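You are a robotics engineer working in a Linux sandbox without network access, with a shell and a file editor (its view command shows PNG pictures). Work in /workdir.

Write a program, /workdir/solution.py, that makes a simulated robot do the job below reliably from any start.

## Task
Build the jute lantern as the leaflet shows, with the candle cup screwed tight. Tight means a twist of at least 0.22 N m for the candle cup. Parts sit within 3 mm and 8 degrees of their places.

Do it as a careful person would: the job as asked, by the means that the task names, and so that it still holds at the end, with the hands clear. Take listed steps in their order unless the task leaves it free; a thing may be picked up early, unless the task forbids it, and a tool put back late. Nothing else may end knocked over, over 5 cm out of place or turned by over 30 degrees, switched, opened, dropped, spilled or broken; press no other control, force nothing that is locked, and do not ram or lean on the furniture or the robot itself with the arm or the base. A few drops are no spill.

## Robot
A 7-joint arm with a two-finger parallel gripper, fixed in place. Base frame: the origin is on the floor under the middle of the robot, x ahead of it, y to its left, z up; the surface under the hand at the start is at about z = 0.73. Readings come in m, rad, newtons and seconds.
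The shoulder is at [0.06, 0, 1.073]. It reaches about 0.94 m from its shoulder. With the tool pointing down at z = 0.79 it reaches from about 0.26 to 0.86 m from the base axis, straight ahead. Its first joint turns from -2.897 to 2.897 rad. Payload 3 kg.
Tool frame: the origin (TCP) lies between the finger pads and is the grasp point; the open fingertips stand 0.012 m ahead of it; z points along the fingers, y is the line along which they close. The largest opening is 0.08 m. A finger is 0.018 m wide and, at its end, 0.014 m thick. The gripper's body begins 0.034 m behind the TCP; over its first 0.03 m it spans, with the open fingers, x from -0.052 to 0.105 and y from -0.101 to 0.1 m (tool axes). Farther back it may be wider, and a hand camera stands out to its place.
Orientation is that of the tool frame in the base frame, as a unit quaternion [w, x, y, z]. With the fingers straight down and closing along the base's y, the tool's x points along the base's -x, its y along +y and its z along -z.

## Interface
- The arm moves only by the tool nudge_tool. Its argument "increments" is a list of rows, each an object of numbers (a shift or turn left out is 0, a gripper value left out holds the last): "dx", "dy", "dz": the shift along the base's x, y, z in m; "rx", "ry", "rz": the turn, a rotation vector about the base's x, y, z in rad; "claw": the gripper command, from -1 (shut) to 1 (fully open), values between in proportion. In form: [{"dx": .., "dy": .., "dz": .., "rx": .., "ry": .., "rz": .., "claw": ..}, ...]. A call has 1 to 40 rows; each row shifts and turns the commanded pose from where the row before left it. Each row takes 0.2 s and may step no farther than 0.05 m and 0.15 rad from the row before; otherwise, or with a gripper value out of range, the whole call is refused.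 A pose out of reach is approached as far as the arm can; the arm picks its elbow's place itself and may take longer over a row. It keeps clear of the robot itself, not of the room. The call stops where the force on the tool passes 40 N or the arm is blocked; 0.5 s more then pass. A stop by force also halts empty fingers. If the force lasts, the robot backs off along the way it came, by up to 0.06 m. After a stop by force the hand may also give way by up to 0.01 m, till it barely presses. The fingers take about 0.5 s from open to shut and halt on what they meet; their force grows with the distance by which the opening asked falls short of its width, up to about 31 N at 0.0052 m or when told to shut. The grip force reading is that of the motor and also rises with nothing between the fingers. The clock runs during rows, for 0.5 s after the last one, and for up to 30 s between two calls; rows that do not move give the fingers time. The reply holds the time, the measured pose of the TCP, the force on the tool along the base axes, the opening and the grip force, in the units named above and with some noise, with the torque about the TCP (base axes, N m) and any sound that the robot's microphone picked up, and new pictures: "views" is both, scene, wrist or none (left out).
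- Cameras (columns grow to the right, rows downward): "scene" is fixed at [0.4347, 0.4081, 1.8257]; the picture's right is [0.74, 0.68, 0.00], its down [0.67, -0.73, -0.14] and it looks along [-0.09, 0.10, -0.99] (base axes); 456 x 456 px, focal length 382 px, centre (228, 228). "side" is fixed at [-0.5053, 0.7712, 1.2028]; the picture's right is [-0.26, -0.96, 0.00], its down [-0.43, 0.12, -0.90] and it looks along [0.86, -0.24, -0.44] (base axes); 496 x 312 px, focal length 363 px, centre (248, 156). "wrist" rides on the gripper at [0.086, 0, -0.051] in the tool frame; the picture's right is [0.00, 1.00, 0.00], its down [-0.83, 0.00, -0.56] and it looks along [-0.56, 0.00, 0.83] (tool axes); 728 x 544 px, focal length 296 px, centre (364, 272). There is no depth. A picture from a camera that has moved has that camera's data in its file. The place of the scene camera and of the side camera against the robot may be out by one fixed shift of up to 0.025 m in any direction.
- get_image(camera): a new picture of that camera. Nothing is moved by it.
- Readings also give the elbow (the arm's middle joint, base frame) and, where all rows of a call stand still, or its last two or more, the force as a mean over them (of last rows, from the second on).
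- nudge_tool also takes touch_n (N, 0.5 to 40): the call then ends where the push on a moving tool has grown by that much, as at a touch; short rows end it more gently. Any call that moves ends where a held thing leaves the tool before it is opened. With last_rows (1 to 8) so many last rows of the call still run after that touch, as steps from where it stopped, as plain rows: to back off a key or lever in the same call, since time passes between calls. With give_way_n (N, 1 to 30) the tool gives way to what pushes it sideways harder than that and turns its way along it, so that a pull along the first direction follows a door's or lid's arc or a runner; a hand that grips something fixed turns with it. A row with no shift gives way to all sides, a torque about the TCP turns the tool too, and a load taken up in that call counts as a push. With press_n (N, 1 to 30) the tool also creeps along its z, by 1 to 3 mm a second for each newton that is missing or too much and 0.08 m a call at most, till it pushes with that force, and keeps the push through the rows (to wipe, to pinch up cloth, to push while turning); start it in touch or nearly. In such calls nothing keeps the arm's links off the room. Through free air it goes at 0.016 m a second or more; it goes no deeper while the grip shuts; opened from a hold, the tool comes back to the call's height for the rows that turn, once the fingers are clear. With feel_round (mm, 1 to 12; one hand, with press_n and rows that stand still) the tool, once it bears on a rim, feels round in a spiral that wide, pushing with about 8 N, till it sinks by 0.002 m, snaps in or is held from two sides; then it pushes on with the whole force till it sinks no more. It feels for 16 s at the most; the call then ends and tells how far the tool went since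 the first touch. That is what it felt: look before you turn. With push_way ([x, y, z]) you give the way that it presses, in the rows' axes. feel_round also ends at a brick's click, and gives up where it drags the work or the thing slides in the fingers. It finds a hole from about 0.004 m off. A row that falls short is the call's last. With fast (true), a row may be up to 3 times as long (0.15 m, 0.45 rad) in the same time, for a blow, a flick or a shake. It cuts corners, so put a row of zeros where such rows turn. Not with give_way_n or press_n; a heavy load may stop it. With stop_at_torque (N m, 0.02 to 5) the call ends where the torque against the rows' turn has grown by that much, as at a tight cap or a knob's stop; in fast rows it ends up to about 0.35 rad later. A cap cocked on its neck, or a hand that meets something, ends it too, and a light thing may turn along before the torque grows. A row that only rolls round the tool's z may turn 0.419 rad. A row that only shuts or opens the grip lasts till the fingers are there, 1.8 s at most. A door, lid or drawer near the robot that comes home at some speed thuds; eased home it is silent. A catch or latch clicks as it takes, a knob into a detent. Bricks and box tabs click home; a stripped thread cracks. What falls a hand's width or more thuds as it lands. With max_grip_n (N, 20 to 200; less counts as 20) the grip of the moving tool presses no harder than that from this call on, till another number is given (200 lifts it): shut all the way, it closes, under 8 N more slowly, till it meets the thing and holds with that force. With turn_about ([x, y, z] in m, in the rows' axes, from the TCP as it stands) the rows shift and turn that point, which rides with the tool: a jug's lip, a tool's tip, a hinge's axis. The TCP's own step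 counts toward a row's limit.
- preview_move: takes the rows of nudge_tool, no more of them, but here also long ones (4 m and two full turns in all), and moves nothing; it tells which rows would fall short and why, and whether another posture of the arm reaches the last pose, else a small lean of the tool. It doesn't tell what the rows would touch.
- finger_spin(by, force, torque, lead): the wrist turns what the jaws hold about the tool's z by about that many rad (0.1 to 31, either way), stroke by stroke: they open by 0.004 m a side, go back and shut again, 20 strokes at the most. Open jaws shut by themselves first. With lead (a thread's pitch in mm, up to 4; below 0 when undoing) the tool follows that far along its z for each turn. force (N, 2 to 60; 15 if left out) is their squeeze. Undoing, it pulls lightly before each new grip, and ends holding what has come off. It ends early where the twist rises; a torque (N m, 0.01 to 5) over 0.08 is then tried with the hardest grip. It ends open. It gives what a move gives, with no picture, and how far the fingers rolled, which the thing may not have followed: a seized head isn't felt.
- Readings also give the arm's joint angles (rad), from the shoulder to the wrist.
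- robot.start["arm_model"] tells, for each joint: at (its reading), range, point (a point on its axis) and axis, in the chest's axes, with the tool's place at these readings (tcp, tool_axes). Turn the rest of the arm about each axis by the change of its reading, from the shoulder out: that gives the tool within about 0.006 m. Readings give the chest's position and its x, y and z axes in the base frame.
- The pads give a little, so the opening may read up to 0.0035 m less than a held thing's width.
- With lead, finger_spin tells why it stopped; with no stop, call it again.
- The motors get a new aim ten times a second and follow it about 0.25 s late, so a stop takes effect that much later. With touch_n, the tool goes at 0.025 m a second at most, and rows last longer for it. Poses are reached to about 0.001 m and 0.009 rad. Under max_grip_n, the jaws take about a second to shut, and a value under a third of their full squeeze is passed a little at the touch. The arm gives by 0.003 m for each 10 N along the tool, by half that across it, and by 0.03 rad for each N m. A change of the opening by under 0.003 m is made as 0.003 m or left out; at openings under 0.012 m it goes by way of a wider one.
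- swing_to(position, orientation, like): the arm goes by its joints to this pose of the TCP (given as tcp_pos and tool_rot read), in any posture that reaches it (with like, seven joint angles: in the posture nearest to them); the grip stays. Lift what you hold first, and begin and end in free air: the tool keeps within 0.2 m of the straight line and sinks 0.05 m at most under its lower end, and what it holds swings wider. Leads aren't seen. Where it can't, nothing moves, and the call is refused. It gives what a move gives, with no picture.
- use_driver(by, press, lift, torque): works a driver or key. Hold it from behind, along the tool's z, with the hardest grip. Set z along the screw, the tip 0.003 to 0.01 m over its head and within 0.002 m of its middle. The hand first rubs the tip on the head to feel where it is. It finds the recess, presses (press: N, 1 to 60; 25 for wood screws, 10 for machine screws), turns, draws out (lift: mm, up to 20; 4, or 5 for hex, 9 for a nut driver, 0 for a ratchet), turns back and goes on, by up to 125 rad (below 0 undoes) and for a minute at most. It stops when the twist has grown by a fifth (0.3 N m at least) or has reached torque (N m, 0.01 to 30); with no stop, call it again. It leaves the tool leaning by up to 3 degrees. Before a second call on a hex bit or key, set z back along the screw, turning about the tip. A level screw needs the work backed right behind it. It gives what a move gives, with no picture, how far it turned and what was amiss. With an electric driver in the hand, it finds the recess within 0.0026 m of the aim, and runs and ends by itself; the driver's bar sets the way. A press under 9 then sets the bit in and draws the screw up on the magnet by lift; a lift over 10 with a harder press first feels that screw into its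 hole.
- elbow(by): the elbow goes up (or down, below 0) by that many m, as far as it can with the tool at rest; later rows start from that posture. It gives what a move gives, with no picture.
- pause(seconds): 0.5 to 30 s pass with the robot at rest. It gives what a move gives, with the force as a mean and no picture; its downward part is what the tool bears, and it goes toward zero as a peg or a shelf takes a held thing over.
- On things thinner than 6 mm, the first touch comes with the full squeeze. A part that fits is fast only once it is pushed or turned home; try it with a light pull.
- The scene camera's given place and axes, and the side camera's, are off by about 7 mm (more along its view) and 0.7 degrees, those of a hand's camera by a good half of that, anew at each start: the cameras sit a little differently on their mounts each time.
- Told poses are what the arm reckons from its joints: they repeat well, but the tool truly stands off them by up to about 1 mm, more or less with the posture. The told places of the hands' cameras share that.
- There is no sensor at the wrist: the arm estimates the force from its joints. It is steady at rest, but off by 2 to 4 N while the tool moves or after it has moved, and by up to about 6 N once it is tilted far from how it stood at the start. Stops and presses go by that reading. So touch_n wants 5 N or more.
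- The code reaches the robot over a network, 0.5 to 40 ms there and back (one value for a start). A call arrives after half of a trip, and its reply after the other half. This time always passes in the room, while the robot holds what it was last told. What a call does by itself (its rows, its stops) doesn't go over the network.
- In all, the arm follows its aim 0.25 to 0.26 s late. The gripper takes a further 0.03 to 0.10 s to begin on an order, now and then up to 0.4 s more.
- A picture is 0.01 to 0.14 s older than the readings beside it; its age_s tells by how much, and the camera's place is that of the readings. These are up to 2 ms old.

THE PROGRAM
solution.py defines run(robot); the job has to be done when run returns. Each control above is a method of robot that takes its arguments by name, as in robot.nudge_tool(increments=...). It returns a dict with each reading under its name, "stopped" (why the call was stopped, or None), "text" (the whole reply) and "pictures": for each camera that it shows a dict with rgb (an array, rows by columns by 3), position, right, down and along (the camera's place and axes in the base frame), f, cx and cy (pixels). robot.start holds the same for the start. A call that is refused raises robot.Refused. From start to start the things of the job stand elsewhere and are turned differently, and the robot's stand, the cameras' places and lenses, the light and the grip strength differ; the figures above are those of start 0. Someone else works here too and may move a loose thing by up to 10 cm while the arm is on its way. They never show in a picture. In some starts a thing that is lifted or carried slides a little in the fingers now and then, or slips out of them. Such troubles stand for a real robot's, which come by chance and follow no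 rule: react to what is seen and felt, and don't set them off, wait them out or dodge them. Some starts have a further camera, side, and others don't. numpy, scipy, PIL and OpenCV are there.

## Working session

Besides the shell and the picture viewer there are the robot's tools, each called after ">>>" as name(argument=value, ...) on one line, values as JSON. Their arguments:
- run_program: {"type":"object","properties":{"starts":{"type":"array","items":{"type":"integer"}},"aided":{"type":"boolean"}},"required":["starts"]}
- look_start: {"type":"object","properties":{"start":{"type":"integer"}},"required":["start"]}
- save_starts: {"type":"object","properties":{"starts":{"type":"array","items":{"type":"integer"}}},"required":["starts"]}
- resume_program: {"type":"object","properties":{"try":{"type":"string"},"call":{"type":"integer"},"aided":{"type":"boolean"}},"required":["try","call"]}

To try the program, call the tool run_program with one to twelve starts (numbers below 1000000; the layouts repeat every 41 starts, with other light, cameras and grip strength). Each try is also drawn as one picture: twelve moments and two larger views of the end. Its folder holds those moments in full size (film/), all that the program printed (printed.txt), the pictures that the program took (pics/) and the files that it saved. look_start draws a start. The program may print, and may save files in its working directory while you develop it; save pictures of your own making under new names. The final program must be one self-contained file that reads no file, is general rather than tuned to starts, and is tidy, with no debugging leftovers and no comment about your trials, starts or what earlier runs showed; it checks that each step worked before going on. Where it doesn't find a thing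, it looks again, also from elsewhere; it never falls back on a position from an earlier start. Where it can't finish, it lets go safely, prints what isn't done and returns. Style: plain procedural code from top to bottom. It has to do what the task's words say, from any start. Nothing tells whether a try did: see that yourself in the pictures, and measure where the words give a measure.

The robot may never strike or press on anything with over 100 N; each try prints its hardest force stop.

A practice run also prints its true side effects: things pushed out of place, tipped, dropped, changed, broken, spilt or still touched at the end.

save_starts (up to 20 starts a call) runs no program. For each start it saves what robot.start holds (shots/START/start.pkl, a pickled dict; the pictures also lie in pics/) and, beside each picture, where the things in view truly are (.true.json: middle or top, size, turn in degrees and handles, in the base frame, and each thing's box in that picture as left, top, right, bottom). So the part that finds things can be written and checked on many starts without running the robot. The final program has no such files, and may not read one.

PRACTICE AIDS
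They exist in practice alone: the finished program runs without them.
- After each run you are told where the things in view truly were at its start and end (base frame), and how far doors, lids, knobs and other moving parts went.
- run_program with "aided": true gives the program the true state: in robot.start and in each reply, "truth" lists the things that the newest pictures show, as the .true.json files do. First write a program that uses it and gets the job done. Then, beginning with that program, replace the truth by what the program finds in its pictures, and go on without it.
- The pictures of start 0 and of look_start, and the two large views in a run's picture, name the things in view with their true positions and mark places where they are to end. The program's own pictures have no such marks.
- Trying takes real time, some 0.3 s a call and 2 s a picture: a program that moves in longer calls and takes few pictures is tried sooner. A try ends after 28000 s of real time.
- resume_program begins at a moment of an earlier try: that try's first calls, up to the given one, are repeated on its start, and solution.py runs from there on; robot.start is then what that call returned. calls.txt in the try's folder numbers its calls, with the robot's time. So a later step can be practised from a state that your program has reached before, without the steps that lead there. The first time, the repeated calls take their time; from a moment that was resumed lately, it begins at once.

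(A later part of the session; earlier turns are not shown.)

View /workdir/v/a.png

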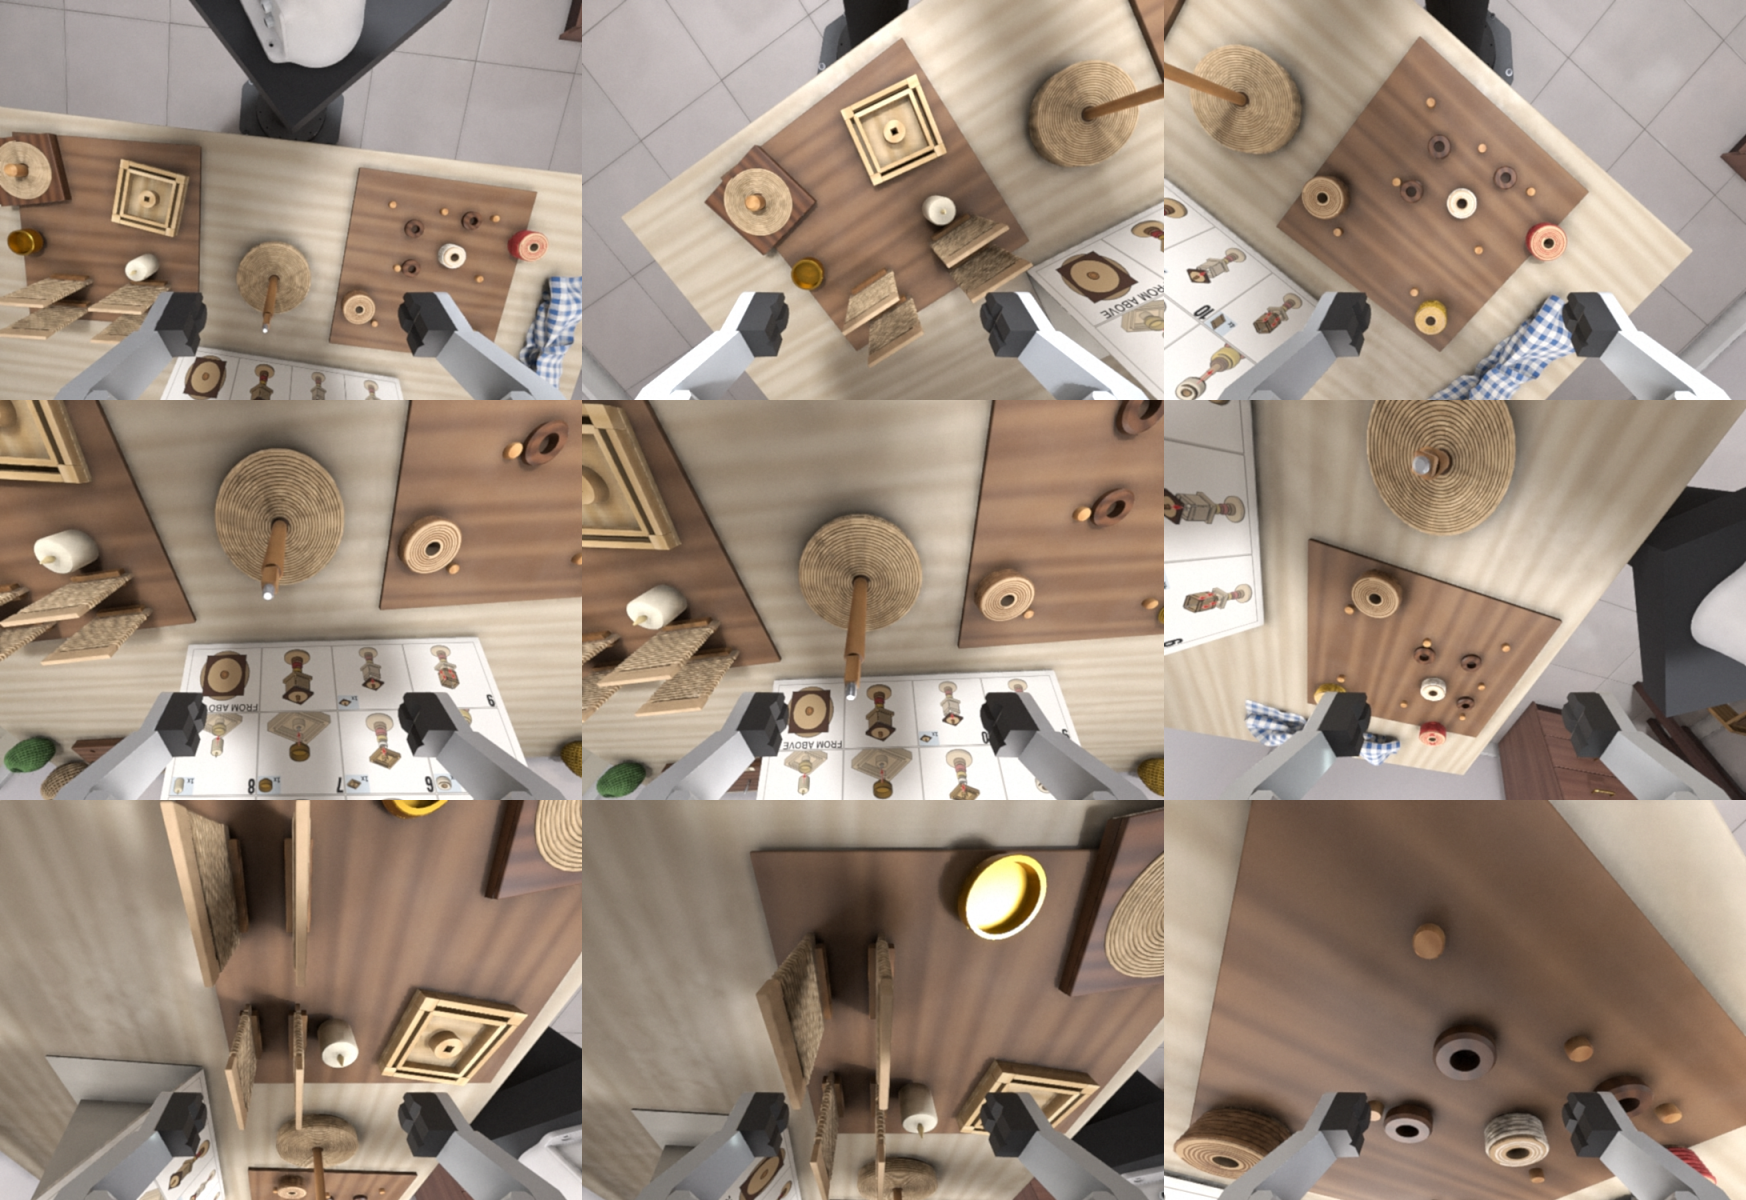

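>>> run_program(starts=[0,2,3,4,5,6,7,8,9,10,11,12], aided=true)

```text
start 0: the program ran to its end; ended at 120 s after 122 calls; force stops 0; side effects: none; picture: runs/019_start0/film.png
truly, at the start (base frame, m): wound drum middle [0.239, 0.776, 0.749], turned 48.0 degrees; walnut disc middle [-0.041, 0.732, 0.743], turned -51.0 degrees; wound drum middle [0.028, 0.759, 0.749], turned 159.0 degrees; walnut disc middle [0.059, 0.654, 0.743], turned -139.0 degrees; wound drum middle [0.181, 0.723, 0.748], turned 85.0 degrees; walnut disc middle [0.122, 0.611, 0.743], turned -121.0 degrees; wound drum middle [0.211, 0.649, 0.747], turned -84.0 degrees; slotted lantern floor middle [0.441, 0.324, 0.748], turned 122.0 degrees; battery candle middle [0.66, 0.203, 0.764], turned 144.0 degrees; wound shade panel middle [0.548, 0.4, 0.783], turned -45.0 degrees; wound shade panel middle [0.583, 0.435, 0.783], turned -45.0 degrees; wound shade panel middle [0.647, 0.301, 0.783], turned -45.0 degrees; wound shade panel middle [0.682, 0.336, 0.783], turned -45.0 degrees; lantern roof middle [0.55, 0.111, 0.755], turned -45.0 degrees; candle cup middle [0.507, 0.237, 0.75], turned -12.0 degrees; shade board middle [0.537, 0.29, 0.739], turned -45.0 degrees
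truly, at the end (base frame, m): wound drum middle [0.239, 0.776, 0.749], turned 48.0 degrees; walnut disc middle [-0.041, 0.732, 0.743], turned -51.0 degrees; wound drum middle [0.028, 0.759, 0.749], turned 159.0 degrees; walnut disc middle [0.059, 0.654, 0.743], turned -139.0 degrees; wound drum middle [0.181, 0.723, 0.748], turned 85.0 degrees; walnut disc middle [0.122, 0.611, 0.743], turned -121.0 degrees; wound drum middle [0.211, 0.649, 0.747], turned -84.0 degrees; slotted lantern floor middle [0.441, 0.324, 0.748], turned 122.0 degrees; battery candle middle [0.66, 0.203, 0.764], turned 144.0 degrees; wound shade panel middle [0.548, 0.4, 0.783], turned -45.0 degrees; wound shade panel middle [0.583, 0.435, 0.783], turned -45.0 degrees; wound shade panel middle [0.647, 0.301, 0.783], turned -45.0 degrees; wound shade panel middle [0.682, 0.336, 0.783], turned -45.0 degrees; lantern roof middle [0.55, 0.111, 0.755], turned -45.0 degrees; candle cup middle [0.507, 0.237, 0.75], turned -12.0 degrees; drum board middle [0.117, 0.717, 0.737], turned -47.0 degrees
mid [0.33294932 0.51891976 0.73      ] 0.616549243827517
['shade board'] 4
foot [0.33427861 0.52992745 0.896     ] 0.626550311632755 az 1.0080365925697066 board yaw -45.00000000000001 mid in board [-0.30615634  0.01727644 -0.009     ] base in board [-0.17465537 -0.58508597 -0.739     ]
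short None 0.12130492136637669 [0.11509283 0.72801014 1.        ]
short None 0.11637935526607991 [0.11509283 0.72801014 0.99427599]
short None 0.05267906914065811 [0.25718313 0.83503812 0.92      ]
short None 0.10409380193923805 [0.25718313 0.83503812 0.8275    ]
short None 0.017023032795225407 [0.03027736 0.8207328  0.92      ]
short None 0.0738907341790206 [0.03027736 0.8207328  0.8275    ]

start 2: the program ran to its end; ended at 109 s after 121 calls; force stops 0; side effects: none; picture: runs/019_start2/film.png
truly, at the start (base frame, m): wound drum middle [0.185, 0.751, 0.747], turned -135.0 degrees; walnut disc middle [-0.057, 0.653, 0.743], turned 159.0 degrees; wound drum middle [0.067, 0.634, 0.749], turned -85.0 degrees; walnut disc middle [0.0, 0.596, 0.743], turned 25.0 degrees; wound drum middle [0.17, 0.56, 0.748], turned -65.0 degrees; walnut disc middle [0.035, 0.495, 0.743], turned -47.0 degrees; wound drum middle [0.093, 0.541, 0.747], turned -71.0 degrees; slotted lantern floor middle [0.327, 0.194, 0.748], turned 18.0 degrees; battery candle middle [0.554, 0.155, 0.764], turned -148.0 degrees; wound shade panel middle [0.494, 0.321, 0.783], turned -49.0 degrees; wound shade panel middle [0.531, 0.354, 0.783], turned -49.0 degrees; wound shade panel middle [0.586, 0.215, 0.783], turned -49.0 degrees; wound shade panel middle [0.624, 0.248, 0.783], turned -49.0 degrees; lantern roof middle [0.459, 0.112, 0.756], turned -145.0 degrees; candle cup middle [0.448, 0.267, 0.75], turned 131.0 degrees; shade board middle [0.476, 0.212, 0.739], turned -49.0 degrees
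truly, at the end (base frame, m): wound drum middle [0.185, 0.751, 0.747], turned -135.0 degrees; walnut disc middle [-0.057, 0.653, 0.743], turned 159.0 degrees; wound drum middle [0.067, 0.634, 0.749], turned -85.0 degrees; walnut disc middle [0.0, 0.596, 0.743], turned 25.0 degrees; wound drum middle [0.17, 0.56, 0.748], turned -65.0 degrees; walnut disc middle [0.035, 0.495, 0.743], turned -47.0 degrees; wound drum middle [0.093, 0.541, 0.747], turned -71.0 degrees; slotted lantern floor middle [0.327, 0.194, 0.748], turned 18.0 degrees; battery candle middle [0.554, 0.155, 0.764], turned -148.0 degrees; wound shade panel middle [0.494, 0.321, 0.783], turned -49.0 degrees; wound shade panel middle [0.531, 0.354, 0.783], turned -49.0 degrees; wound shade panel middle [0.586, 0.215, 0.783], turned -49.0 degrees; wound shade panel middle [0.624, 0.248, 0.783], turned -49.0 degrees; lantern roof middle [0.459, 0.112, 0.756], turned -145.0 degrees; candle cup middle [0.448, 0.267, 0.75], turned 131.0 degrees; drum board middle [0.054, 0.636, 0.737], turned -47.0 degrees
mid [0.22861085 0.50067162 0.73      ] 0.550395299326388
['shade board'] 4
foot [0.29000792 0.46561514 0.896     ] 0.548545396435943 az 1.0137453016529032 board yaw -49.00000000000001 mid in board [-0.37973756  0.00266216 -0.009     ] base in board [-0.15185811 -0.49834277 -0.739     ]
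short None 0.01841000383430078 [0.19977578 0.81098168 0.92      ]
short None 0.06891729255070288 [0.19977578 0.81098168 0.8325    ]

start 3: the program ran to its end; ended at 116 s after 121 calls; force stops 0; side effects: none; picture: runs/019_start3/film.png
truly, at the start (base frame, m): wound drum middle [0.283, 0.632, 0.749], turned 68.0 degrees; walnut disc middle [-0.066, 0.667, 0.743], turned 173.0 degrees; wound drum middle [0.023, 0.7, 0.749], turned -43.0 degrees; walnut disc middle [0.13, 0.561, 0.743], turned 4.0 degrees; wound drum middle [0.076, 0.759, 0.748], turned -43.0 degrees; walnut disc middle [0.08, 0.524, 0.743], turned -151.0 degrees; wound drum middle [0.077, 0.639, 0.747], turned 11.0 degrees; slotted lantern floor middle [0.392, 0.219, 0.748], turned 145.0 degrees; battery candle middle [0.612, 0.173, 0.764], turned 83.0 degrees; wound shade panel middle [0.519, 0.35, 0.783], turned -45.0 degrees; wound shade panel middle [0.554, 0.385, 0.783], turned -45.0 degrees; wound shade panel middle [0.617, 0.25, 0.783], turned -45.0 degrees; wound shade panel middle [0.653, 0.285, 0.783], turned -45.0 degrees; lantern roof middle [0.512, 0.099, 0.756], turned -151.0 degrees; candle cup middle [0.476, 0.323, 0.75], turned -29.0 degrees; drum board middle [0.089, 0.638, 0.737], turned -43.0 degrees
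truly, at the end (base frame, m): wound drum middle [0.283, 0.632, 0.749], turned 68.0 degrees; walnut disc middle [-0.066, 0.667, 0.743], turned 173.0 degrees; wound drum middle [0.023, 0.7, 0.749], turned -43.0 degrees; walnut disc middle [0.13, 0.561, 0.743], turned 4.0 degrees; wound drum middle [0.076, 0.759, 0.748], turned -43.0 degrees; walnut disc middle [0.08, 0.524, 0.743], turned -151.0 degrees; wound drum middle [0.065, 0.588, 0.747], turned 9.0 degrees; slotted lantern floor middle [0.392, 0.219, 0.748], turned 145.0 degrees; battery candle middle [0.612, 0.173, 0.764], turned 83.0 degrees; wound shade panel middle [0.519, 0.35, 0.783], turned -45.0 degrees; wound shade panel middle [0.554, 0.385, 0.783], turned -45.0 degrees; wound shade panel middle [0.617, 0.25, 0.783], turned -45.0 degrees; wound shade panel middle [0.653, 0.285, 0.783], turned -45.0 degrees; lantern roof middle [0.512, 0.099, 0.756], turned -151.0 degrees; candle cup middle [0.476, 0.323, 0.75], turned -29.0 degrees; drum board middle [0.089, 0.638, 0.737], turned -43.0 degrees
mid [0.30237899 0.44118395 0.73      ] 0.534861038765285
['drum board'] 4
foot [0.30502861 0.47942745 0.896     ] 0.5682368645245623 az 1.0041585511152882 board yaw -45.00000000000001 mid in board [-0.28783132 -0.0029158  -0.009     ] base in board [-0.18968139 -0.5286942  -0.739     ]
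short None 0.015700996055167706 [0.08215484 0.82046742 0.92      ]
short None 0.07591126224959384 [0.08215484 0.82046742 0.8255    ]

start 4: the program ran to its end; ended at 121 s after 121 calls; force stops 0; side effects: none; picture: runs/019_start4/film.png
truly, at the start (base frame, m): wound drum middle [0.594, 0.484, 0.749], turned -2.0 degrees; walnut disc middle [0.428, 0.405, 0.743], turned -171.0 degrees; wound drum middle [0.512, 0.475, 0.749], turned 139.0 degrees; walnut disc middle [0.397, 0.609, 0.743], turned -1.0 degrees; wound drum middle [0.485, 0.327, 0.748], turned 15.0 degrees; walnut disc middle [0.377, 0.416, 0.743], turned 175.0 degrees; wound drum middle [0.403, 0.526, 0.747], turned -74.0 degrees; slotted lantern floor middle [0.363, -0.118, 0.748], turned -13.0 degrees; battery candle middle [0.483, -0.089, 0.764], turned -71.0 degrees; wound shade panel middle [0.548, -0.053, 0.783], turned -90.0 degrees; wound shade panel middle [0.598, -0.053, 0.783], turned -90.0 degrees; wound shade panel middle [0.548, -0.193, 0.783], turned -90.0 degrees; wound shade panel middle [0.598, -0.193, 0.783], turned -90.0 degrees; lantern roof middle [0.374, -0.268, 0.756], turned -118.0 degrees; candle cup middle [0.496, -0.273, 0.75], turned 134.0 degrees; shade board middle [0.463, -0.123, 0.739], turned -90.0 degrees
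truly, at the end (base frame, m): wound drum middle [0.594, 0.484, 0.749], turned -2.0 degrees; walnut disc middle [0.428, 0.405, 0.743], turned -171.0 degrees; wound drum middle [0.512, 0.475, 0.749], turned 139.0 degrees; walnut disc middle [0.397, 0.609, 0.743], turned -1.0 degrees; wound drum middle [0.485, 0.327, 0.748], turned 15.0 degrees; walnut disc middle [0.377, 0.416, 0.743], turned 175.0 degrees; wound drum middle [0.403, 0.526, 0.747], turned -74.0 degrees; slotted lantern floor middle [0.363, -0.118, 0.748], turned -13.0 degrees; battery candle middle [0.483, -0.089, 0.764], turned -71.0 degrees; wound shade panel middle [0.548, -0.053, 0.783], turned -90.0 degrees; wound shade panel middle [0.598, -0.053, 0.783], turned -90.0 degrees; wound shade panel middle [0.548, -0.193, 0.783], turned -90.0 degrees; wound shade panel middle [0.598, -0.193, 0.783], turned -90.0 degrees; lantern roof middle [0.374, -0.268, 0.756], turned -118.0 degrees; candle cup middle [0.496, -0.273, 0.75], turned 134.0 degrees; drum board middle [0.484, 0.462, 0.737], turned -91.0 degrees
mid [0.3969422  0.23612246 0.73      ] 0.4618624544376194
['shade board'] 4
foot [0.489 0.19  0.896] 0.5246150969996954 az 0.3705951972303164 board yaw -89.99999999999999 mid in board [-0.35912246 -0.0660578  -0.009     ] base in board [-0.123 -0.463 -0.739]

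start 5: the program ran to its end; ended at 114 s after 122 calls; force stops 0; side effects: none; picture: runs/019_start5/film.png
truly, at the start (base frame, m): wound drum middle [0.274, 0.525, 0.749], turned 70.0 degrees; walnut disc middle [0.093, 0.529, 0.743], turned 94.0 degrees; wound drum middle [0.097, 0.692, 0.749], turned 74.0 degrees; walnut disc middle [0.158, 0.625, 0.743], turned 130.0 degrees; wound drum middle [0.243, 0.747, 0.746], turned 152.0 degrees; walnut disc middle [0.198, 0.484, 0.743], turned -125.0 degrees; wound drum middle [0.037, 0.57, 0.747], turned 113.0 degrees; slotted lantern floor middle [0.454, 0.16, 0.748], turned -47.0 degrees; battery candle middle [0.493, 0.249, 0.764], turned 36.0 degrees; wound shade panel middle [0.596, 0.279, 0.783], turned -47.0 degrees; wound shade panel middle [0.633, 0.313, 0.783], turned -47.0 degrees; wound shade panel middle [0.692, 0.177, 0.783], turned -47.0 degrees; wound shade panel middle [0.728, 0.211, 0.783], turned -47.0 degrees; lantern roof middle [0.563, 0.043, 0.756], turned -47.0 degrees; candle cup middle [0.609, 0.149, 0.75], turned -19.0 degrees; lantern foot middle [0.385, 0.414, 0.813], turned -45.0 degrees
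truly, at the end (base frame, m): wound drum middle [0.274, 0.525, 0.749], turned 70.0 degrees; walnut disc middle [0.093, 0.529, 0.743], turned 94.0 degrees; wound drum middle [0.097, 0.692, 0.749], turned 74.0 degrees; walnut disc middle [0.158, 0.625, 0.743], turned 130.0 degrees; wound drum middle [0.243, 0.747, 0.746], turned 152.0 degrees; walnut disc middle [0.198, 0.484, 0.743], turned -125.0 degrees; wound drum middle [0.037, 0.57, 0.747], turned 113.0 degrees; slotted lantern floor middle [0.454, 0.16, 0.748], turned -47.0 degrees; battery candle middle [0.493, 0.249, 0.764], turned 36.0 degrees; wound shade panel middle [0.596, 0.279, 0.783], turned -47.0 degrees; wound shade panel middle [0.633, 0.313, 0.783], turned -47.0 degrees; wound shade panel middle [0.692, 0.177, 0.783], turned -47.0 degrees; wound shade panel middle [0.728, 0.211, 0.783], turned -47.0 degrees; lantern roof middle [0.563, 0.043, 0.756], turned -47.0 degrees; candle cup middle [0.609, 0.149, 0.75], turned -19.0 degrees; drum board middle [0.145, 0.599, 0.737], turned -46.0 degrees
mid [0.27610604 0.33949501 0.73      ] 0.43759731197413576
[] 4
foot [0.3873508  0.41662585 0.896     ] 0.5688740985040928 az 0.8217948868700724 board yaw -46.99999999999999 mid in board [-0.33245882 -0.10796237 -0.009     ] base in board [-0.27247176 -0.54142859 -0.739     ]
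short None 0.025334613783723373 [0.26210973 0.80574473 0.92      ]
short None 0.08216859581474888 [0.26210973 0.80574473 0.8315    ]

start 6: the program ran to its end; ended at 108 s after 121 calls; force stops 0; side effects: none; picture: runs/019_start6/film.png
truly, at the start (base frame, m): wound drum middle [0.517, 0.274, 0.749], turned -161.0 degrees; walnut disc middle [0.438, 0.544, 0.743], turned 25.0 degrees; wound drum middle [0.562, 0.478, 0.749], turned 146.0 degrees; walnut disc middle [0.432, 0.47, 0.743], turned 68.0 degrees; wound drum middle [0.633, 0.393, 0.748], turned 124.0 degrees; walnut disc middle [0.491, 0.468, 0.743], turned -21.0 degrees; wound drum middle [0.507, 0.383, 0.747], turned 46.0 degrees; slotted lantern floor middle [0.458, -0.097, 0.748], turned -1.0 degrees; battery candle middle [0.578, -0.16, 0.764], turned 107.0 degrees; wound shade panel middle [0.621, -0.072, 0.783], turned -91.0 degrees; wound shade panel middle [0.671, -0.073, 0.783], turned -91.0 degrees; wound shade panel middle [0.619, -0.212, 0.783], turned -91.0 degrees; wound shade panel middle [0.669, -0.213, 0.783], turned -91.0 degrees; lantern roof middle [0.519, -0.282, 0.756], turned -160.0 degrees; candle cup middle [0.551, -0.081, 0.75], turned 89.0 degrees; lantern foot middle [0.565, 0.12, 0.813], turned -90.0 degrees
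truly, at the end (base frame, m): wound drum middle [0.517, 0.274, 0.749], turned -161.0 degrees; walnut disc middle [0.438, 0.544, 0.743], turned 25.0 degrees; wound drum middle [0.562, 0.478, 0.749], turned 146.0 degrees; walnut disc middle [0.432, 0.47, 0.743], turned 68.0 degrees; wound drum middle [0.633, 0.393, 0.748], turned 124.0 degrees; walnut disc middle [0.491, 0.468, 0.743], turned -21.0 degrees; wound drum middle [0.507, 0.383, 0.747], turned 46.0 degrees; slotted lantern floor middle [0.458, -0.097, 0.748], turned -1.0 degrees; battery candle middle [0.578, -0.16, 0.764], turned 107.0 degrees; wound shade panel middle [0.621, -0.072, 0.783], turned -91.0 degrees; wound shade panel middle [0.671, -0.073, 0.783], turned -91.0 degrees; wound shade panel middle [0.619, -0.212, 0.783], turned -91.0 degrees; wound shade panel middle [0.669, -0.213, 0.783], turned -91.0 degrees; lantern roof middle [0.519, -0.282, 0.756], turned -160.0 degrees; candle cup middle [0.551, -0.081, 0.75], turned 89.0 degrees; drum board middle [0.531, 0.407, 0.737], turned -91.0 degrees
mid [0.49745804 0.11902669 0.73      ] 0.5114996082970632
[] 4
foot [0.5664754  0.17191833 0.896     ] 0.5919884185045354 az 0.2946534647862248 board yaw -91.0 mid in board [-0.25891189 -0.04208376 -0.009     ] base in board [-0.13122149 -0.53738873 -0.739     ]

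start 7: the program ran to its end; ended at 117 s after 121 calls; force stops 0; side effects: none; picture: runs/019_start7/film.png
truly, at the start (base frame, m): wound drum middle [0.285, 0.704, 0.749], turned -45.0 degrees; walnut disc middle [-0.021, 0.693, 0.743], turned -45.0 degrees; wound drum middle [0.021, 0.742, 0.749], turned 102.0 degrees; walnut disc middle [0.083, 0.651, 0.743], turned -13.0 degrees; wound drum middle [0.197, 0.83, 0.748], turned 110.0 degrees; walnut disc middle [0.125, 0.607, 0.743], turned 75.0 degrees; wound drum middle [0.13, 0.696, 0.747], turned 29.0 degrees; slotted lantern floor middle [0.408, 0.267, 0.748], turned -100.0 degrees; battery candle middle [0.705, 0.25, 0.764], turned 11.0 degrees; wound shade panel middle [0.549, 0.403, 0.783], turned -48.0 degrees; wound shade panel middle [0.587, 0.436, 0.783], turned -48.0 degrees; wound shade panel middle [0.643, 0.299, 0.783], turned -48.0 degrees; wound shade panel middle [0.68, 0.332, 0.783], turned -48.0 degrees; lantern roof middle [0.614, 0.17, 0.756], turned -106.0 degrees; candle cup middle [0.467, 0.39, 0.75], turned 32.0 degrees; drum board middle [0.12, 0.707, 0.737], turned -45.0 degrees
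truly, at the end (base frame, m): wound drum middle [0.285, 0.704, 0.749], turned -45.0 degrees; walnut disc middle [-0.021, 0.693, 0.743], turned -45.0 degrees; wound drum middle [0.021, 0.742, 0.749], turned 102.0 degrees; walnut disc middle [0.083, 0.651, 0.743], turned -13.0 degrees; wound drum middle [0.197, 0.83, 0.748], turned 110.0 degrees; walnut disc middle [0.125, 0.607, 0.743], turned 75.0 degrees; wound drum middle [0.13, 0.696, 0.747], turned 29.0 degrees; slotted lantern floor middle [0.408, 0.267, 0.748], turned -100.0 degrees; battery candle middle [0.705, 0.25, 0.764], turned 11.0 degrees; wound shade panel middle [0.549, 0.403, 0.783], turned -48.0 degrees; wound shade panel middle [0.587, 0.436, 0.783], turned -48.0 degrees; wound shade panel middle [0.643, 0.299, 0.783], turned -48.0 degrees; wound shade panel middle [0.68, 0.332, 0.783], turned -48.0 degrees; lantern roof middle [0.614, 0.17, 0.756], turned -106.0 degrees; candle cup middle [0.467, 0.39, 0.75], turned 32.0 degrees; drum board middle [0.12, 0.707, 0.737], turned -45.0 degrees
mid [0.29414946 0.45732335 0.73      ] 0.5437541288491038
['drum board'] 4
foot [0.34288795 0.54389736 0.896     ] 0.6429591644892777 az 1.0083034725104032 board yaw -48.00000000000001 mid in board [-0.28127539 -0.06814908 -0.009     ] base in board [-0.13824232 -0.59275378 -0.739     ]
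short None 0.1884223674325123 [0.13392309 0.7532669  1.        ]
short None 0.183740434549191 [0.13392309 0.7532669  0.99427599]
short None 0.12142445773949238 [0.21126588 0.89010499 0.92      ]
short None 0.15187152488204875 [0.21126588 0.89010499 0.8255    ]
short None 0.13721373837921622 [0.197 0.83  0.793]

start 8: the program ran to its end; ended at 118 s after 122 calls; force stops 0; side effects: none; picture: runs/019_start8/film.png
truly, at the start (base frame, m): wound drum middle [0.413, 0.423, 0.748], turned 157.0 degrees; walnut disc middle [0.503, 0.506, 0.743], turned 46.0 degrees; wound drum middle [0.613, 0.481, 0.749], turned 77.0 degrees; walnut disc middle [0.496, 0.592, 0.743], turned -32.0 degrees; wound drum middle [0.417, 0.608, 0.745], turned 141.0 degrees; walnut disc middle [0.574, 0.582, 0.743], turned -101.0 degrees; wound drum middle [0.561, 0.354, 0.747], turned 85.0 degrees; slotted lantern floor middle [0.465, -0.062, 0.748], turned -76.0 degrees; battery candle middle [0.579, -0.137, 0.764], turned 84.0 degrees; wound shade panel middle [0.66, -0.044, 0.783], turned -89.0 degrees; wound shade panel middle [0.71, -0.044, 0.783], turned -89.0 degrees; wound shade panel middle [0.662, -0.184, 0.783], turned -89.0 degrees; wound shade panel middle [0.712, -0.184, 0.783], turned -89.0 degrees; lantern roof middle [0.555, -0.254, 0.756], turned -96.0 degrees; candle cup middle [0.615, -0.015, 0.75], turned 108.0 degrees; lantern foot middle [0.615, 0.17, 0.813], turned -90.0 degrees
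truly, at the end (base frame, m): wound drum middle [0.413, 0.423, 0.748], turned 157.0 degrees; walnut disc middle [0.503, 0.506, 0.743], turned 46.0 degrees; wound drum middle [0.613, 0.481, 0.749], turned 77.0 degrees; walnut disc middle [0.496, 0.592, 0.743], turned -32.0 degrees; wound drum middle [0.417, 0.608, 0.745], turned 141.0 degrees; walnut disc middle [0.574, 0.582, 0.743], turned -101.0 degrees; wound drum middle [0.561, 0.354, 0.747], turned 85.0 degrees; slotted lantern floor middle [0.465, -0.062, 0.748], turned -76.0 degrees; battery candle middle [0.579, -0.137, 0.764], turned 84.0 degrees; wound shade panel middle [0.66, -0.044, 0.783], turned -89.0 degrees; wound shade panel middle [0.71, -0.044, 0.783], turned -89.0 degrees; wound shade panel middle [0.662, -0.184, 0.783], turned -89.0 degrees; wound shade panel middle [0.712, -0.184, 0.783], turned -89.0 degrees; lantern roof middle [0.555, -0.254, 0.756], turned -96.0 degrees; candle cup middle [0.615, -0.015, 0.75], turned 108.0 degrees; drum board middle [0.586, 0.442, 0.737], turned -92.0 degrees
mid [0.56501403 0.25670448 0.73      ] 0.6205949133630329
[] 4
foot [0.59655019 0.19748633 0.896     ] 0.6283891937237313 az 0.3196917101939227 board yaw -89.00000000000001 mid in board [-0.37275951 -0.00449786 -0.009     ] base in board [-0.12595499 -0.57390594 -0.739     ]
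short None 0.0572082054390964 [0.5759509  0.49289387 1.        ]
short None 0.052447667433811934 [0.5759509  0.49289387 0.99427599]
short None 0.032389323073242944 [0.61737804 0.62598262 0.92      ]
short None 0.10405507495580113 [0.61737804 0.62598262 0.8155    ]

start 9: the program ran to its end; ended at 101 s after 120 calls; force stops 0; side effects: none; picture: runs/019_start9/film.png
truly, at the start (base frame, m): wound drum middle [0.273, 0.592, 0.749], turned -77.0 degrees; walnut disc middle [-0.056, 0.623, 0.743], turned -133.0 degrees; wound drum middle [0.023, 0.582, 0.749], turned 101.0 degrees; walnut disc middle [0.107, 0.55, 0.743], turned 40.0 degrees; wound drum middle [0.16, 0.73, 0.748], turned 132.0 degrees; walnut disc middle [0.104, 0.465, 0.743], turned -109.0 degrees; wound drum middle [0.187, 0.536, 0.747], turned 81.0 degrees; slotted lantern floor middle [0.342, 0.189, 0.748], turned -86.0 degrees; battery candle middle [0.513, 0.137, 0.764], turned 150.0 degrees; wound shade panel middle [0.494, 0.284, 0.783], turned -42.0 degrees; wound shade panel middle [0.528, 0.321, 0.783], turned -42.0 degrees; wound shade panel middle [0.598, 0.191, 0.783], turned -42.0 degrees; wound shade panel middle [0.632, 0.228, 0.783], turned -42.0 degrees; lantern roof middle [0.58, 0.059, 0.756], turned -142.0 degrees; candle cup middle [0.428, 0.258, 0.75], turned -41.0 degrees; lantern foot middle [0.315, 0.414, 0.813], turned -45.0 degrees
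truly, at the end (base frame, m): wound drum middle [0.273, 0.592, 0.749], turned -77.0 degrees; walnut disc middle [-0.056, 0.623, 0.743], turned -133.0 degrees; wound drum middle [0.023, 0.582, 0.749], turned 101.0 degrees; walnut disc middle [0.107, 0.55, 0.743], turned 40.0 degrees; wound drum middle [0.16, 0.73, 0.748], turned 132.0 degrees; walnut disc middle [0.104, 0.465, 0.743], turned -109.0 degrees; wound drum middle [0.187, 0.536, 0.747], turned 81.0 degrees; slotted lantern floor middle [0.342, 0.189, 0.748], turned -86.0 degrees; battery candle middle [0.513, 0.137, 0.764], turned 150.0 degrees; wound shade panel middle [0.494, 0.284, 0.783], turned -42.0 degrees; wound shade panel middle [0.528, 0.321, 0.783], turned -42.0 degrees; wound shade panel middle [0.598, 0.191, 0.783], turned -42.0 degrees; wound shade panel middle [0.632, 0.228, 0.783], turned -42.0 degrees; lantern roof middle [0.58, 0.059, 0.756], turned -142.0 degrees; candle cup middle [0.428, 0.258, 0.75], turned -41.0 degrees; leaflet middle [0.481, 0.605, 0.863], turned -44.0 degrees
mid [0.27798771 0.35873055 0.73      ] 0.45383342348995376
[] 4
foot [0.2741887  0.40301371 0.896     ] 0.4874417878322142 az 0.9733832279211433 board yaw -42.0 mid in board [-0.28054556 -0.00436677 -0.009     ] base in board [-0.2470931  -0.45696561 -0.739     ]
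short None 0.24680013013784566 [0.2988692  0.64809732 0.92      ]
short None 0.26374493044780106 [0.2988692  0.64809732 0.8275    ]
short None 0.260709551033329 [0.273 0.592 0.795]
short None 0.2867248860511489 [0.20734915 0.59432699 0.92      ]
short None 0.3015760487694253 [0.20734915 0.59432699 0.8235    ]
short None 0.3101582499305798 [0.187 0.536 0.791]
short None 0.34580253292284713 [0.11748319 0.5252854  0.92      ]
short None 0.35235486286941536 [0.11748319 0.5252854  0.8155    ]
short None 0.36682843401241405 [0.104 0.465 0.783]
short None 0.4205953583486141 [0.17322573 0.7903424  0.92      ]
short None 0.4309493073023776 [0.17322573 0.7903424  0.8255    ]
short None 0.4064249131143414 [0.16  0.73  0.793]
short None 0.3546658790132542 [0.11879684 0.61063794 0.92      ]
short None 0.36975734555284595 [0.11879684 0.61063794 0.8155    ]
short None 0.3716970002569297 [0.107 0.55  0.783]
short None 0.4511207667106681 [0.02543937 0.64372661 0.92      ]
short None 0.4604106804547351 [0.02543937 0.64372661 0.8275    ]
short None 0.44967580544209845 [0.023 0.582 0.795]
short None 0.5456231933926095 [-0.06153049  0.68452673  0.92      ]
short None 0.5555638161031388 [-0.06153049  0.68452673  0.8155    ]
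short None 0.5370818466490931 [-0.056  0.623  0.783]

start 10: the program ran to its end; ended at 110 s after 122 calls; force stops 0; side effects: none; picture: runs/019_start10/film.png
truly, at the start (base frame, m): wound drum middle [0.562, 0.463, 0.749], turned 30.0 degrees; walnut disc middle [0.456, 0.644, 0.743], turned -101.0 degrees; wound drum middle [0.506, 0.559, 0.749], turned 71.0 degrees; walnut disc middle [0.383, 0.564, 0.743], turned 83.0 degrees; wound drum middle [0.556, 0.364, 0.748], turned 39.0 degrees; walnut disc middle [0.421, 0.425, 0.743], turned 150.0 degrees; wound drum middle [0.485, 0.455, 0.747], turned -90.0 degrees; slotted lantern floor middle [0.386, 0.012, 0.748], turned -96.0 degrees; battery candle middle [0.529, 0.036, 0.764], turned -160.0 degrees; wound shade panel middle [0.569, -0.018, 0.783], turned -96.0 degrees; wound shade panel middle [0.618, -0.023, 0.783], turned -96.0 degrees; wound shade panel middle [0.554, -0.157, 0.783], turned -96.0 degrees; wound shade panel middle [0.603, -0.162, 0.783], turned -96.0 degrees; lantern roof middle [0.388, -0.115, 0.756], turned 86.0 degrees; candle cup middle [0.49, -0.182, 0.75], turned 53.0 degrees; drum board middle [0.485, 0.515, 0.737], turned -90.0 degrees
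truly, at the end (base frame, m): wound drum middle [0.562, 0.463, 0.749], turned 30.0 degrees; walnut disc middle [0.456, 0.644, 0.743], turned -101.0 degrees; wound drum middle [0.506, 0.559, 0.749], turned 71.0 degrees; walnut disc middle [0.383, 0.564, 0.743], turned 83.0 degrees; wound drum middle [0.556, 0.364, 0.748], turned 39.0 degrees; walnut disc middle [0.421, 0.425, 0.743], turned 150.0 degrees; wound drum middle [0.485, 0.455, 0.747], turned -90.0 degrees; slotted lantern floor middle [0.386, 0.012, 0.748], turned -96.0 degrees; battery candle middle [0.529, 0.036, 0.764], turned -160.0 degrees; wound shade panel middle [0.569, -0.018, 0.783], turned -96.0 degrees; wound shade panel middle [0.618, -0.023, 0.783], turned -96.0 degrees; wound shade panel middle [0.554, -0.157, 0.783], turned -96.0 degrees; wound shade panel middle [0.603, -0.162, 0.783], turned -96.0 degrees; lantern roof middle [0.388, -0.115, 0.756], turned 86.0 degrees; candle cup middle [0.49, -0.182, 0.75], turned 53.0 degrees; drum board middle [0.485, 0.515, 0.737], turned -90.0 degrees
mid [0.42066563 0.25791327 0.73      ] 0.49343574342677915
['drum board'] 4
foot [0.53517757 0.23006574 0.896     ] 0.582533499334057 az 0.40600247357173913 board yaw -96.00000000000001 mid in board [-0.32872522 -0.09079549 -0.009     ] base in board [-0.02825329 -0.48219739 -0.739     ]
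short None 0.05745067159716576 [0.54919542 0.52770049 1.        ]
short None 0.05483592231733733 [0.54919542 0.52770049 0.99427599]
short None 0.01712912526207388 [0.49169821 0.6944159  0.92      ]
short None 0.059762676211009655 [0.49169821 0.6944159  0.8155    ]

start 11: the program ran to its end; ended at 122 s after 121 calls; force stops 0; side effects: none; picture: runs/019_start11/film.png
truly, at the start (base frame, m): wound drum middle [0.425, 0.375, 0.749], turned 41.0 degrees; walnut disc middle [0.345, 0.625, 0.743], turned -17.0 degrees; wound drum middle [0.46, 0.635, 0.749], turned 126.0 degrees; walnut disc middle [0.33, 0.541, 0.743], turned 141.0 degrees; wound drum middle [0.61, 0.603, 0.745], turned 76.0 degrees; walnut disc middle [0.43, 0.54, 0.743], turned 130.0 degrees; wound drum middle [0.42, 0.477, 0.747], turned 67.0 degrees; slotted lantern floor middle [0.316, -0.033, 0.748], turned 97.0 degrees; battery candle middle [0.48, -0.102, 0.764], turned 61.0 degrees; wound shade panel middle [0.514, 0.007, 0.783], turned -87.0 degrees; wound shade panel middle [0.564, 0.01, 0.783], turned -87.0 degrees; wound shade panel middle [0.523, -0.132, 0.783], turned -87.0 degrees; wound shade panel middle [0.573, -0.129, 0.783], turned -87.0 degrees; lantern roof middle [0.333, -0.192, 0.756], turned 97.0 degrees; candle cup middle [0.456, 0.029, 0.75], turned -7.0 degrees; lantern foot middle [0.465, 0.22, 0.813], turned -90.0 degrees
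truly, at the end (base frame, m): wound drum middle [0.425, 0.375, 0.749], turned 41.0 degrees; walnut disc middle [0.345, 0.625, 0.743], turned -17.0 degrees; wound drum middle [0.46, 0.635, 0.749], turned 126.0 degrees; walnut disc middle [0.33, 0.541, 0.743], turned 141.0 degrees; wound drum middle [0.61, 0.603, 0.745], turned 76.0 degrees; walnut disc middle [0.43, 0.54, 0.743], turned 130.0 degrees; wound drum middle [0.42, 0.477, 0.747], turned 67.0 degrees; slotted lantern floor middle [0.316, -0.033, 0.748], turned 97.0 degrees; battery candle middle [0.48, -0.102, 0.764], turned 61.0 degrees; wound shade panel middle [0.514, 0.007, 0.783], turned -87.0 degrees; wound shade panel middle [0.564, 0.01, 0.783], turned -87.0 degrees; wound shade panel middle [0.523, -0.132, 0.783], turned -87.0 degrees; wound shade panel middle [0.573, -0.129, 0.783], turned -87.0 degrees; lantern roof middle [0.333, -0.192, 0.756], turned 97.0 degrees; candle cup middle [0.456, 0.029, 0.75], turned -7.0 degrees; drum board middle [0.437, 0.514, 0.737], turned -88.0 degrees
mid [0.32066293 0.2522046  0.73      ] 0.4079606264011717
[] 4
foot [0.44323396 0.24717482 0.896     ] 0.507495557790978 az 0.5087068523039913 board yaw -87.0 mid in board [-0.32443775 -0.09613982 -0.009     ] base in board [-0.08936099 -0.42956266 -0.739     ]
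short None 0.07441907325894369 [0.65393272 0.64642858 0.92      ]
short None 0.11606798930198882 [0.65393272 0.64642858 0.8295    ]
short None 0.07134444617487755 [0.61  0.603 0.797]
short None 0.009801611272831136 [0.49624043 0.68502756 0.92      ]
short None 0.021150023154619543 [0.49624043 0.68502756 0.8275    ]

start 12: the program ran to its end; ended at 113 s after 126 calls; force stops 0; side effects: none; picture: runs/019_start12/film.png
truly, at the start (base frame, m): wound drum middle [0.66, 0.392, 0.749], turned -30.0 degrees; walnut disc middle [0.52, 0.515, 0.743], turned -114.0 degrees; wound drum middle [0.556, 0.582, 0.749], turned 2.0 degrees; walnut disc middle [0.584, 0.485, 0.743], turned -28.0 degrees; wound drum middle [0.473, 0.591, 0.748], turned -114.0 degrees; walnut disc middle [0.5, 0.342, 0.743], turned -105.0 degrees; wound drum middle [0.558, 0.399, 0.747], turned -16.0 degrees; slotted lantern floor middle [0.562, -0.01, 0.748], turned -115.0 degrees; battery candle middle [0.57, -0.243, 0.764], turned 146.0 degrees; wound shade panel middle [0.676, -0.059, 0.783], turned -94.0 degrees; wound shade panel middle [0.726, -0.063, 0.783], turned -94.0 degrees; wound shade panel middle [0.666, -0.199, 0.783], turned -94.0 degrees; wound shade panel middle [0.716, -0.203, 0.783], turned -94.0 degrees; lantern roof middle [0.46, -0.172, 0.756], turned -100.0 degrees; candle cup middle [0.605, -0.125, 0.75], turned -173.0 degrees; shade board middle [0.586, -0.123, 0.739], turned -94.0 degrees
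truly, at the end (base frame, m): wound drum middle [0.66, 0.392, 0.749], turned -30.0 degrees; walnut disc middle [0.52, 0.515, 0.743], turned -114.0 degrees; wound drum middle [0.556, 0.582, 0.749], turned 2.0 degrees; walnut disc middle [0.584, 0.485, 0.743], turned -28.0 degrees; wound drum middle [0.473, 0.591, 0.748], turned -114.0 degrees; walnut disc middle [0.5, 0.342, 0.743], turned -105.0 degrees; wound drum middle [0.558, 0.399, 0.747], turned -16.0 degrees; slotted lantern floor middle [0.562, -0.01, 0.748], turned -115.0 degrees; battery candle middle [0.57, -0.243, 0.764], turned 146.0 degrees; wound shade panel middle [0.676, -0.059, 0.783], turned -94.0 degrees; wound shade panel middle [0.726, -0.063, 0.783], turned -94.0 degrees; wound shade panel middle [0.666, -0.199, 0.783], turned -94.0 degrees; wound shade panel middle [0.716, -0.203, 0.783], turned -94.0 degrees; lantern roof middle [0.46, -0.172, 0.756], turned -100.0 degrees; candle cup middle [0.605, -0.125, 0.75], turned -173.0 degrees; drum board middle [0.592, 0.464, 0.737], turned -91.0 degrees
mid [0.6193535 0.186799  0.73     ] 0.6469100589442477
['shade board'] 4
foot [0.6340384  0.18709709 0.896     ] 0.661067325872238 az 0.2869442579612086 board yaw -94.0 mid in board [-0.31167827  0.01137167 -0.009     ] base in board [-0.08213038 -0.59344268 -0.739     ]
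short None 0.17414008411748638 [0.63904402 0.48347492 1.        ]
short None 0.16977191238445488 [0.63904402 0.48347492 0.99427599]
short None 0.16615527033324778 [0.94220447 0.28063395 1.0625    ]
short None 0.11129007143496675 [0.883 0.263 1.03 ]
short None 0.022025828605602215 [0.59867225 0.62666771 0.92      ]
short None 0.08283332564931613 [0.59867225 0.62666771 0.8275    ]
```

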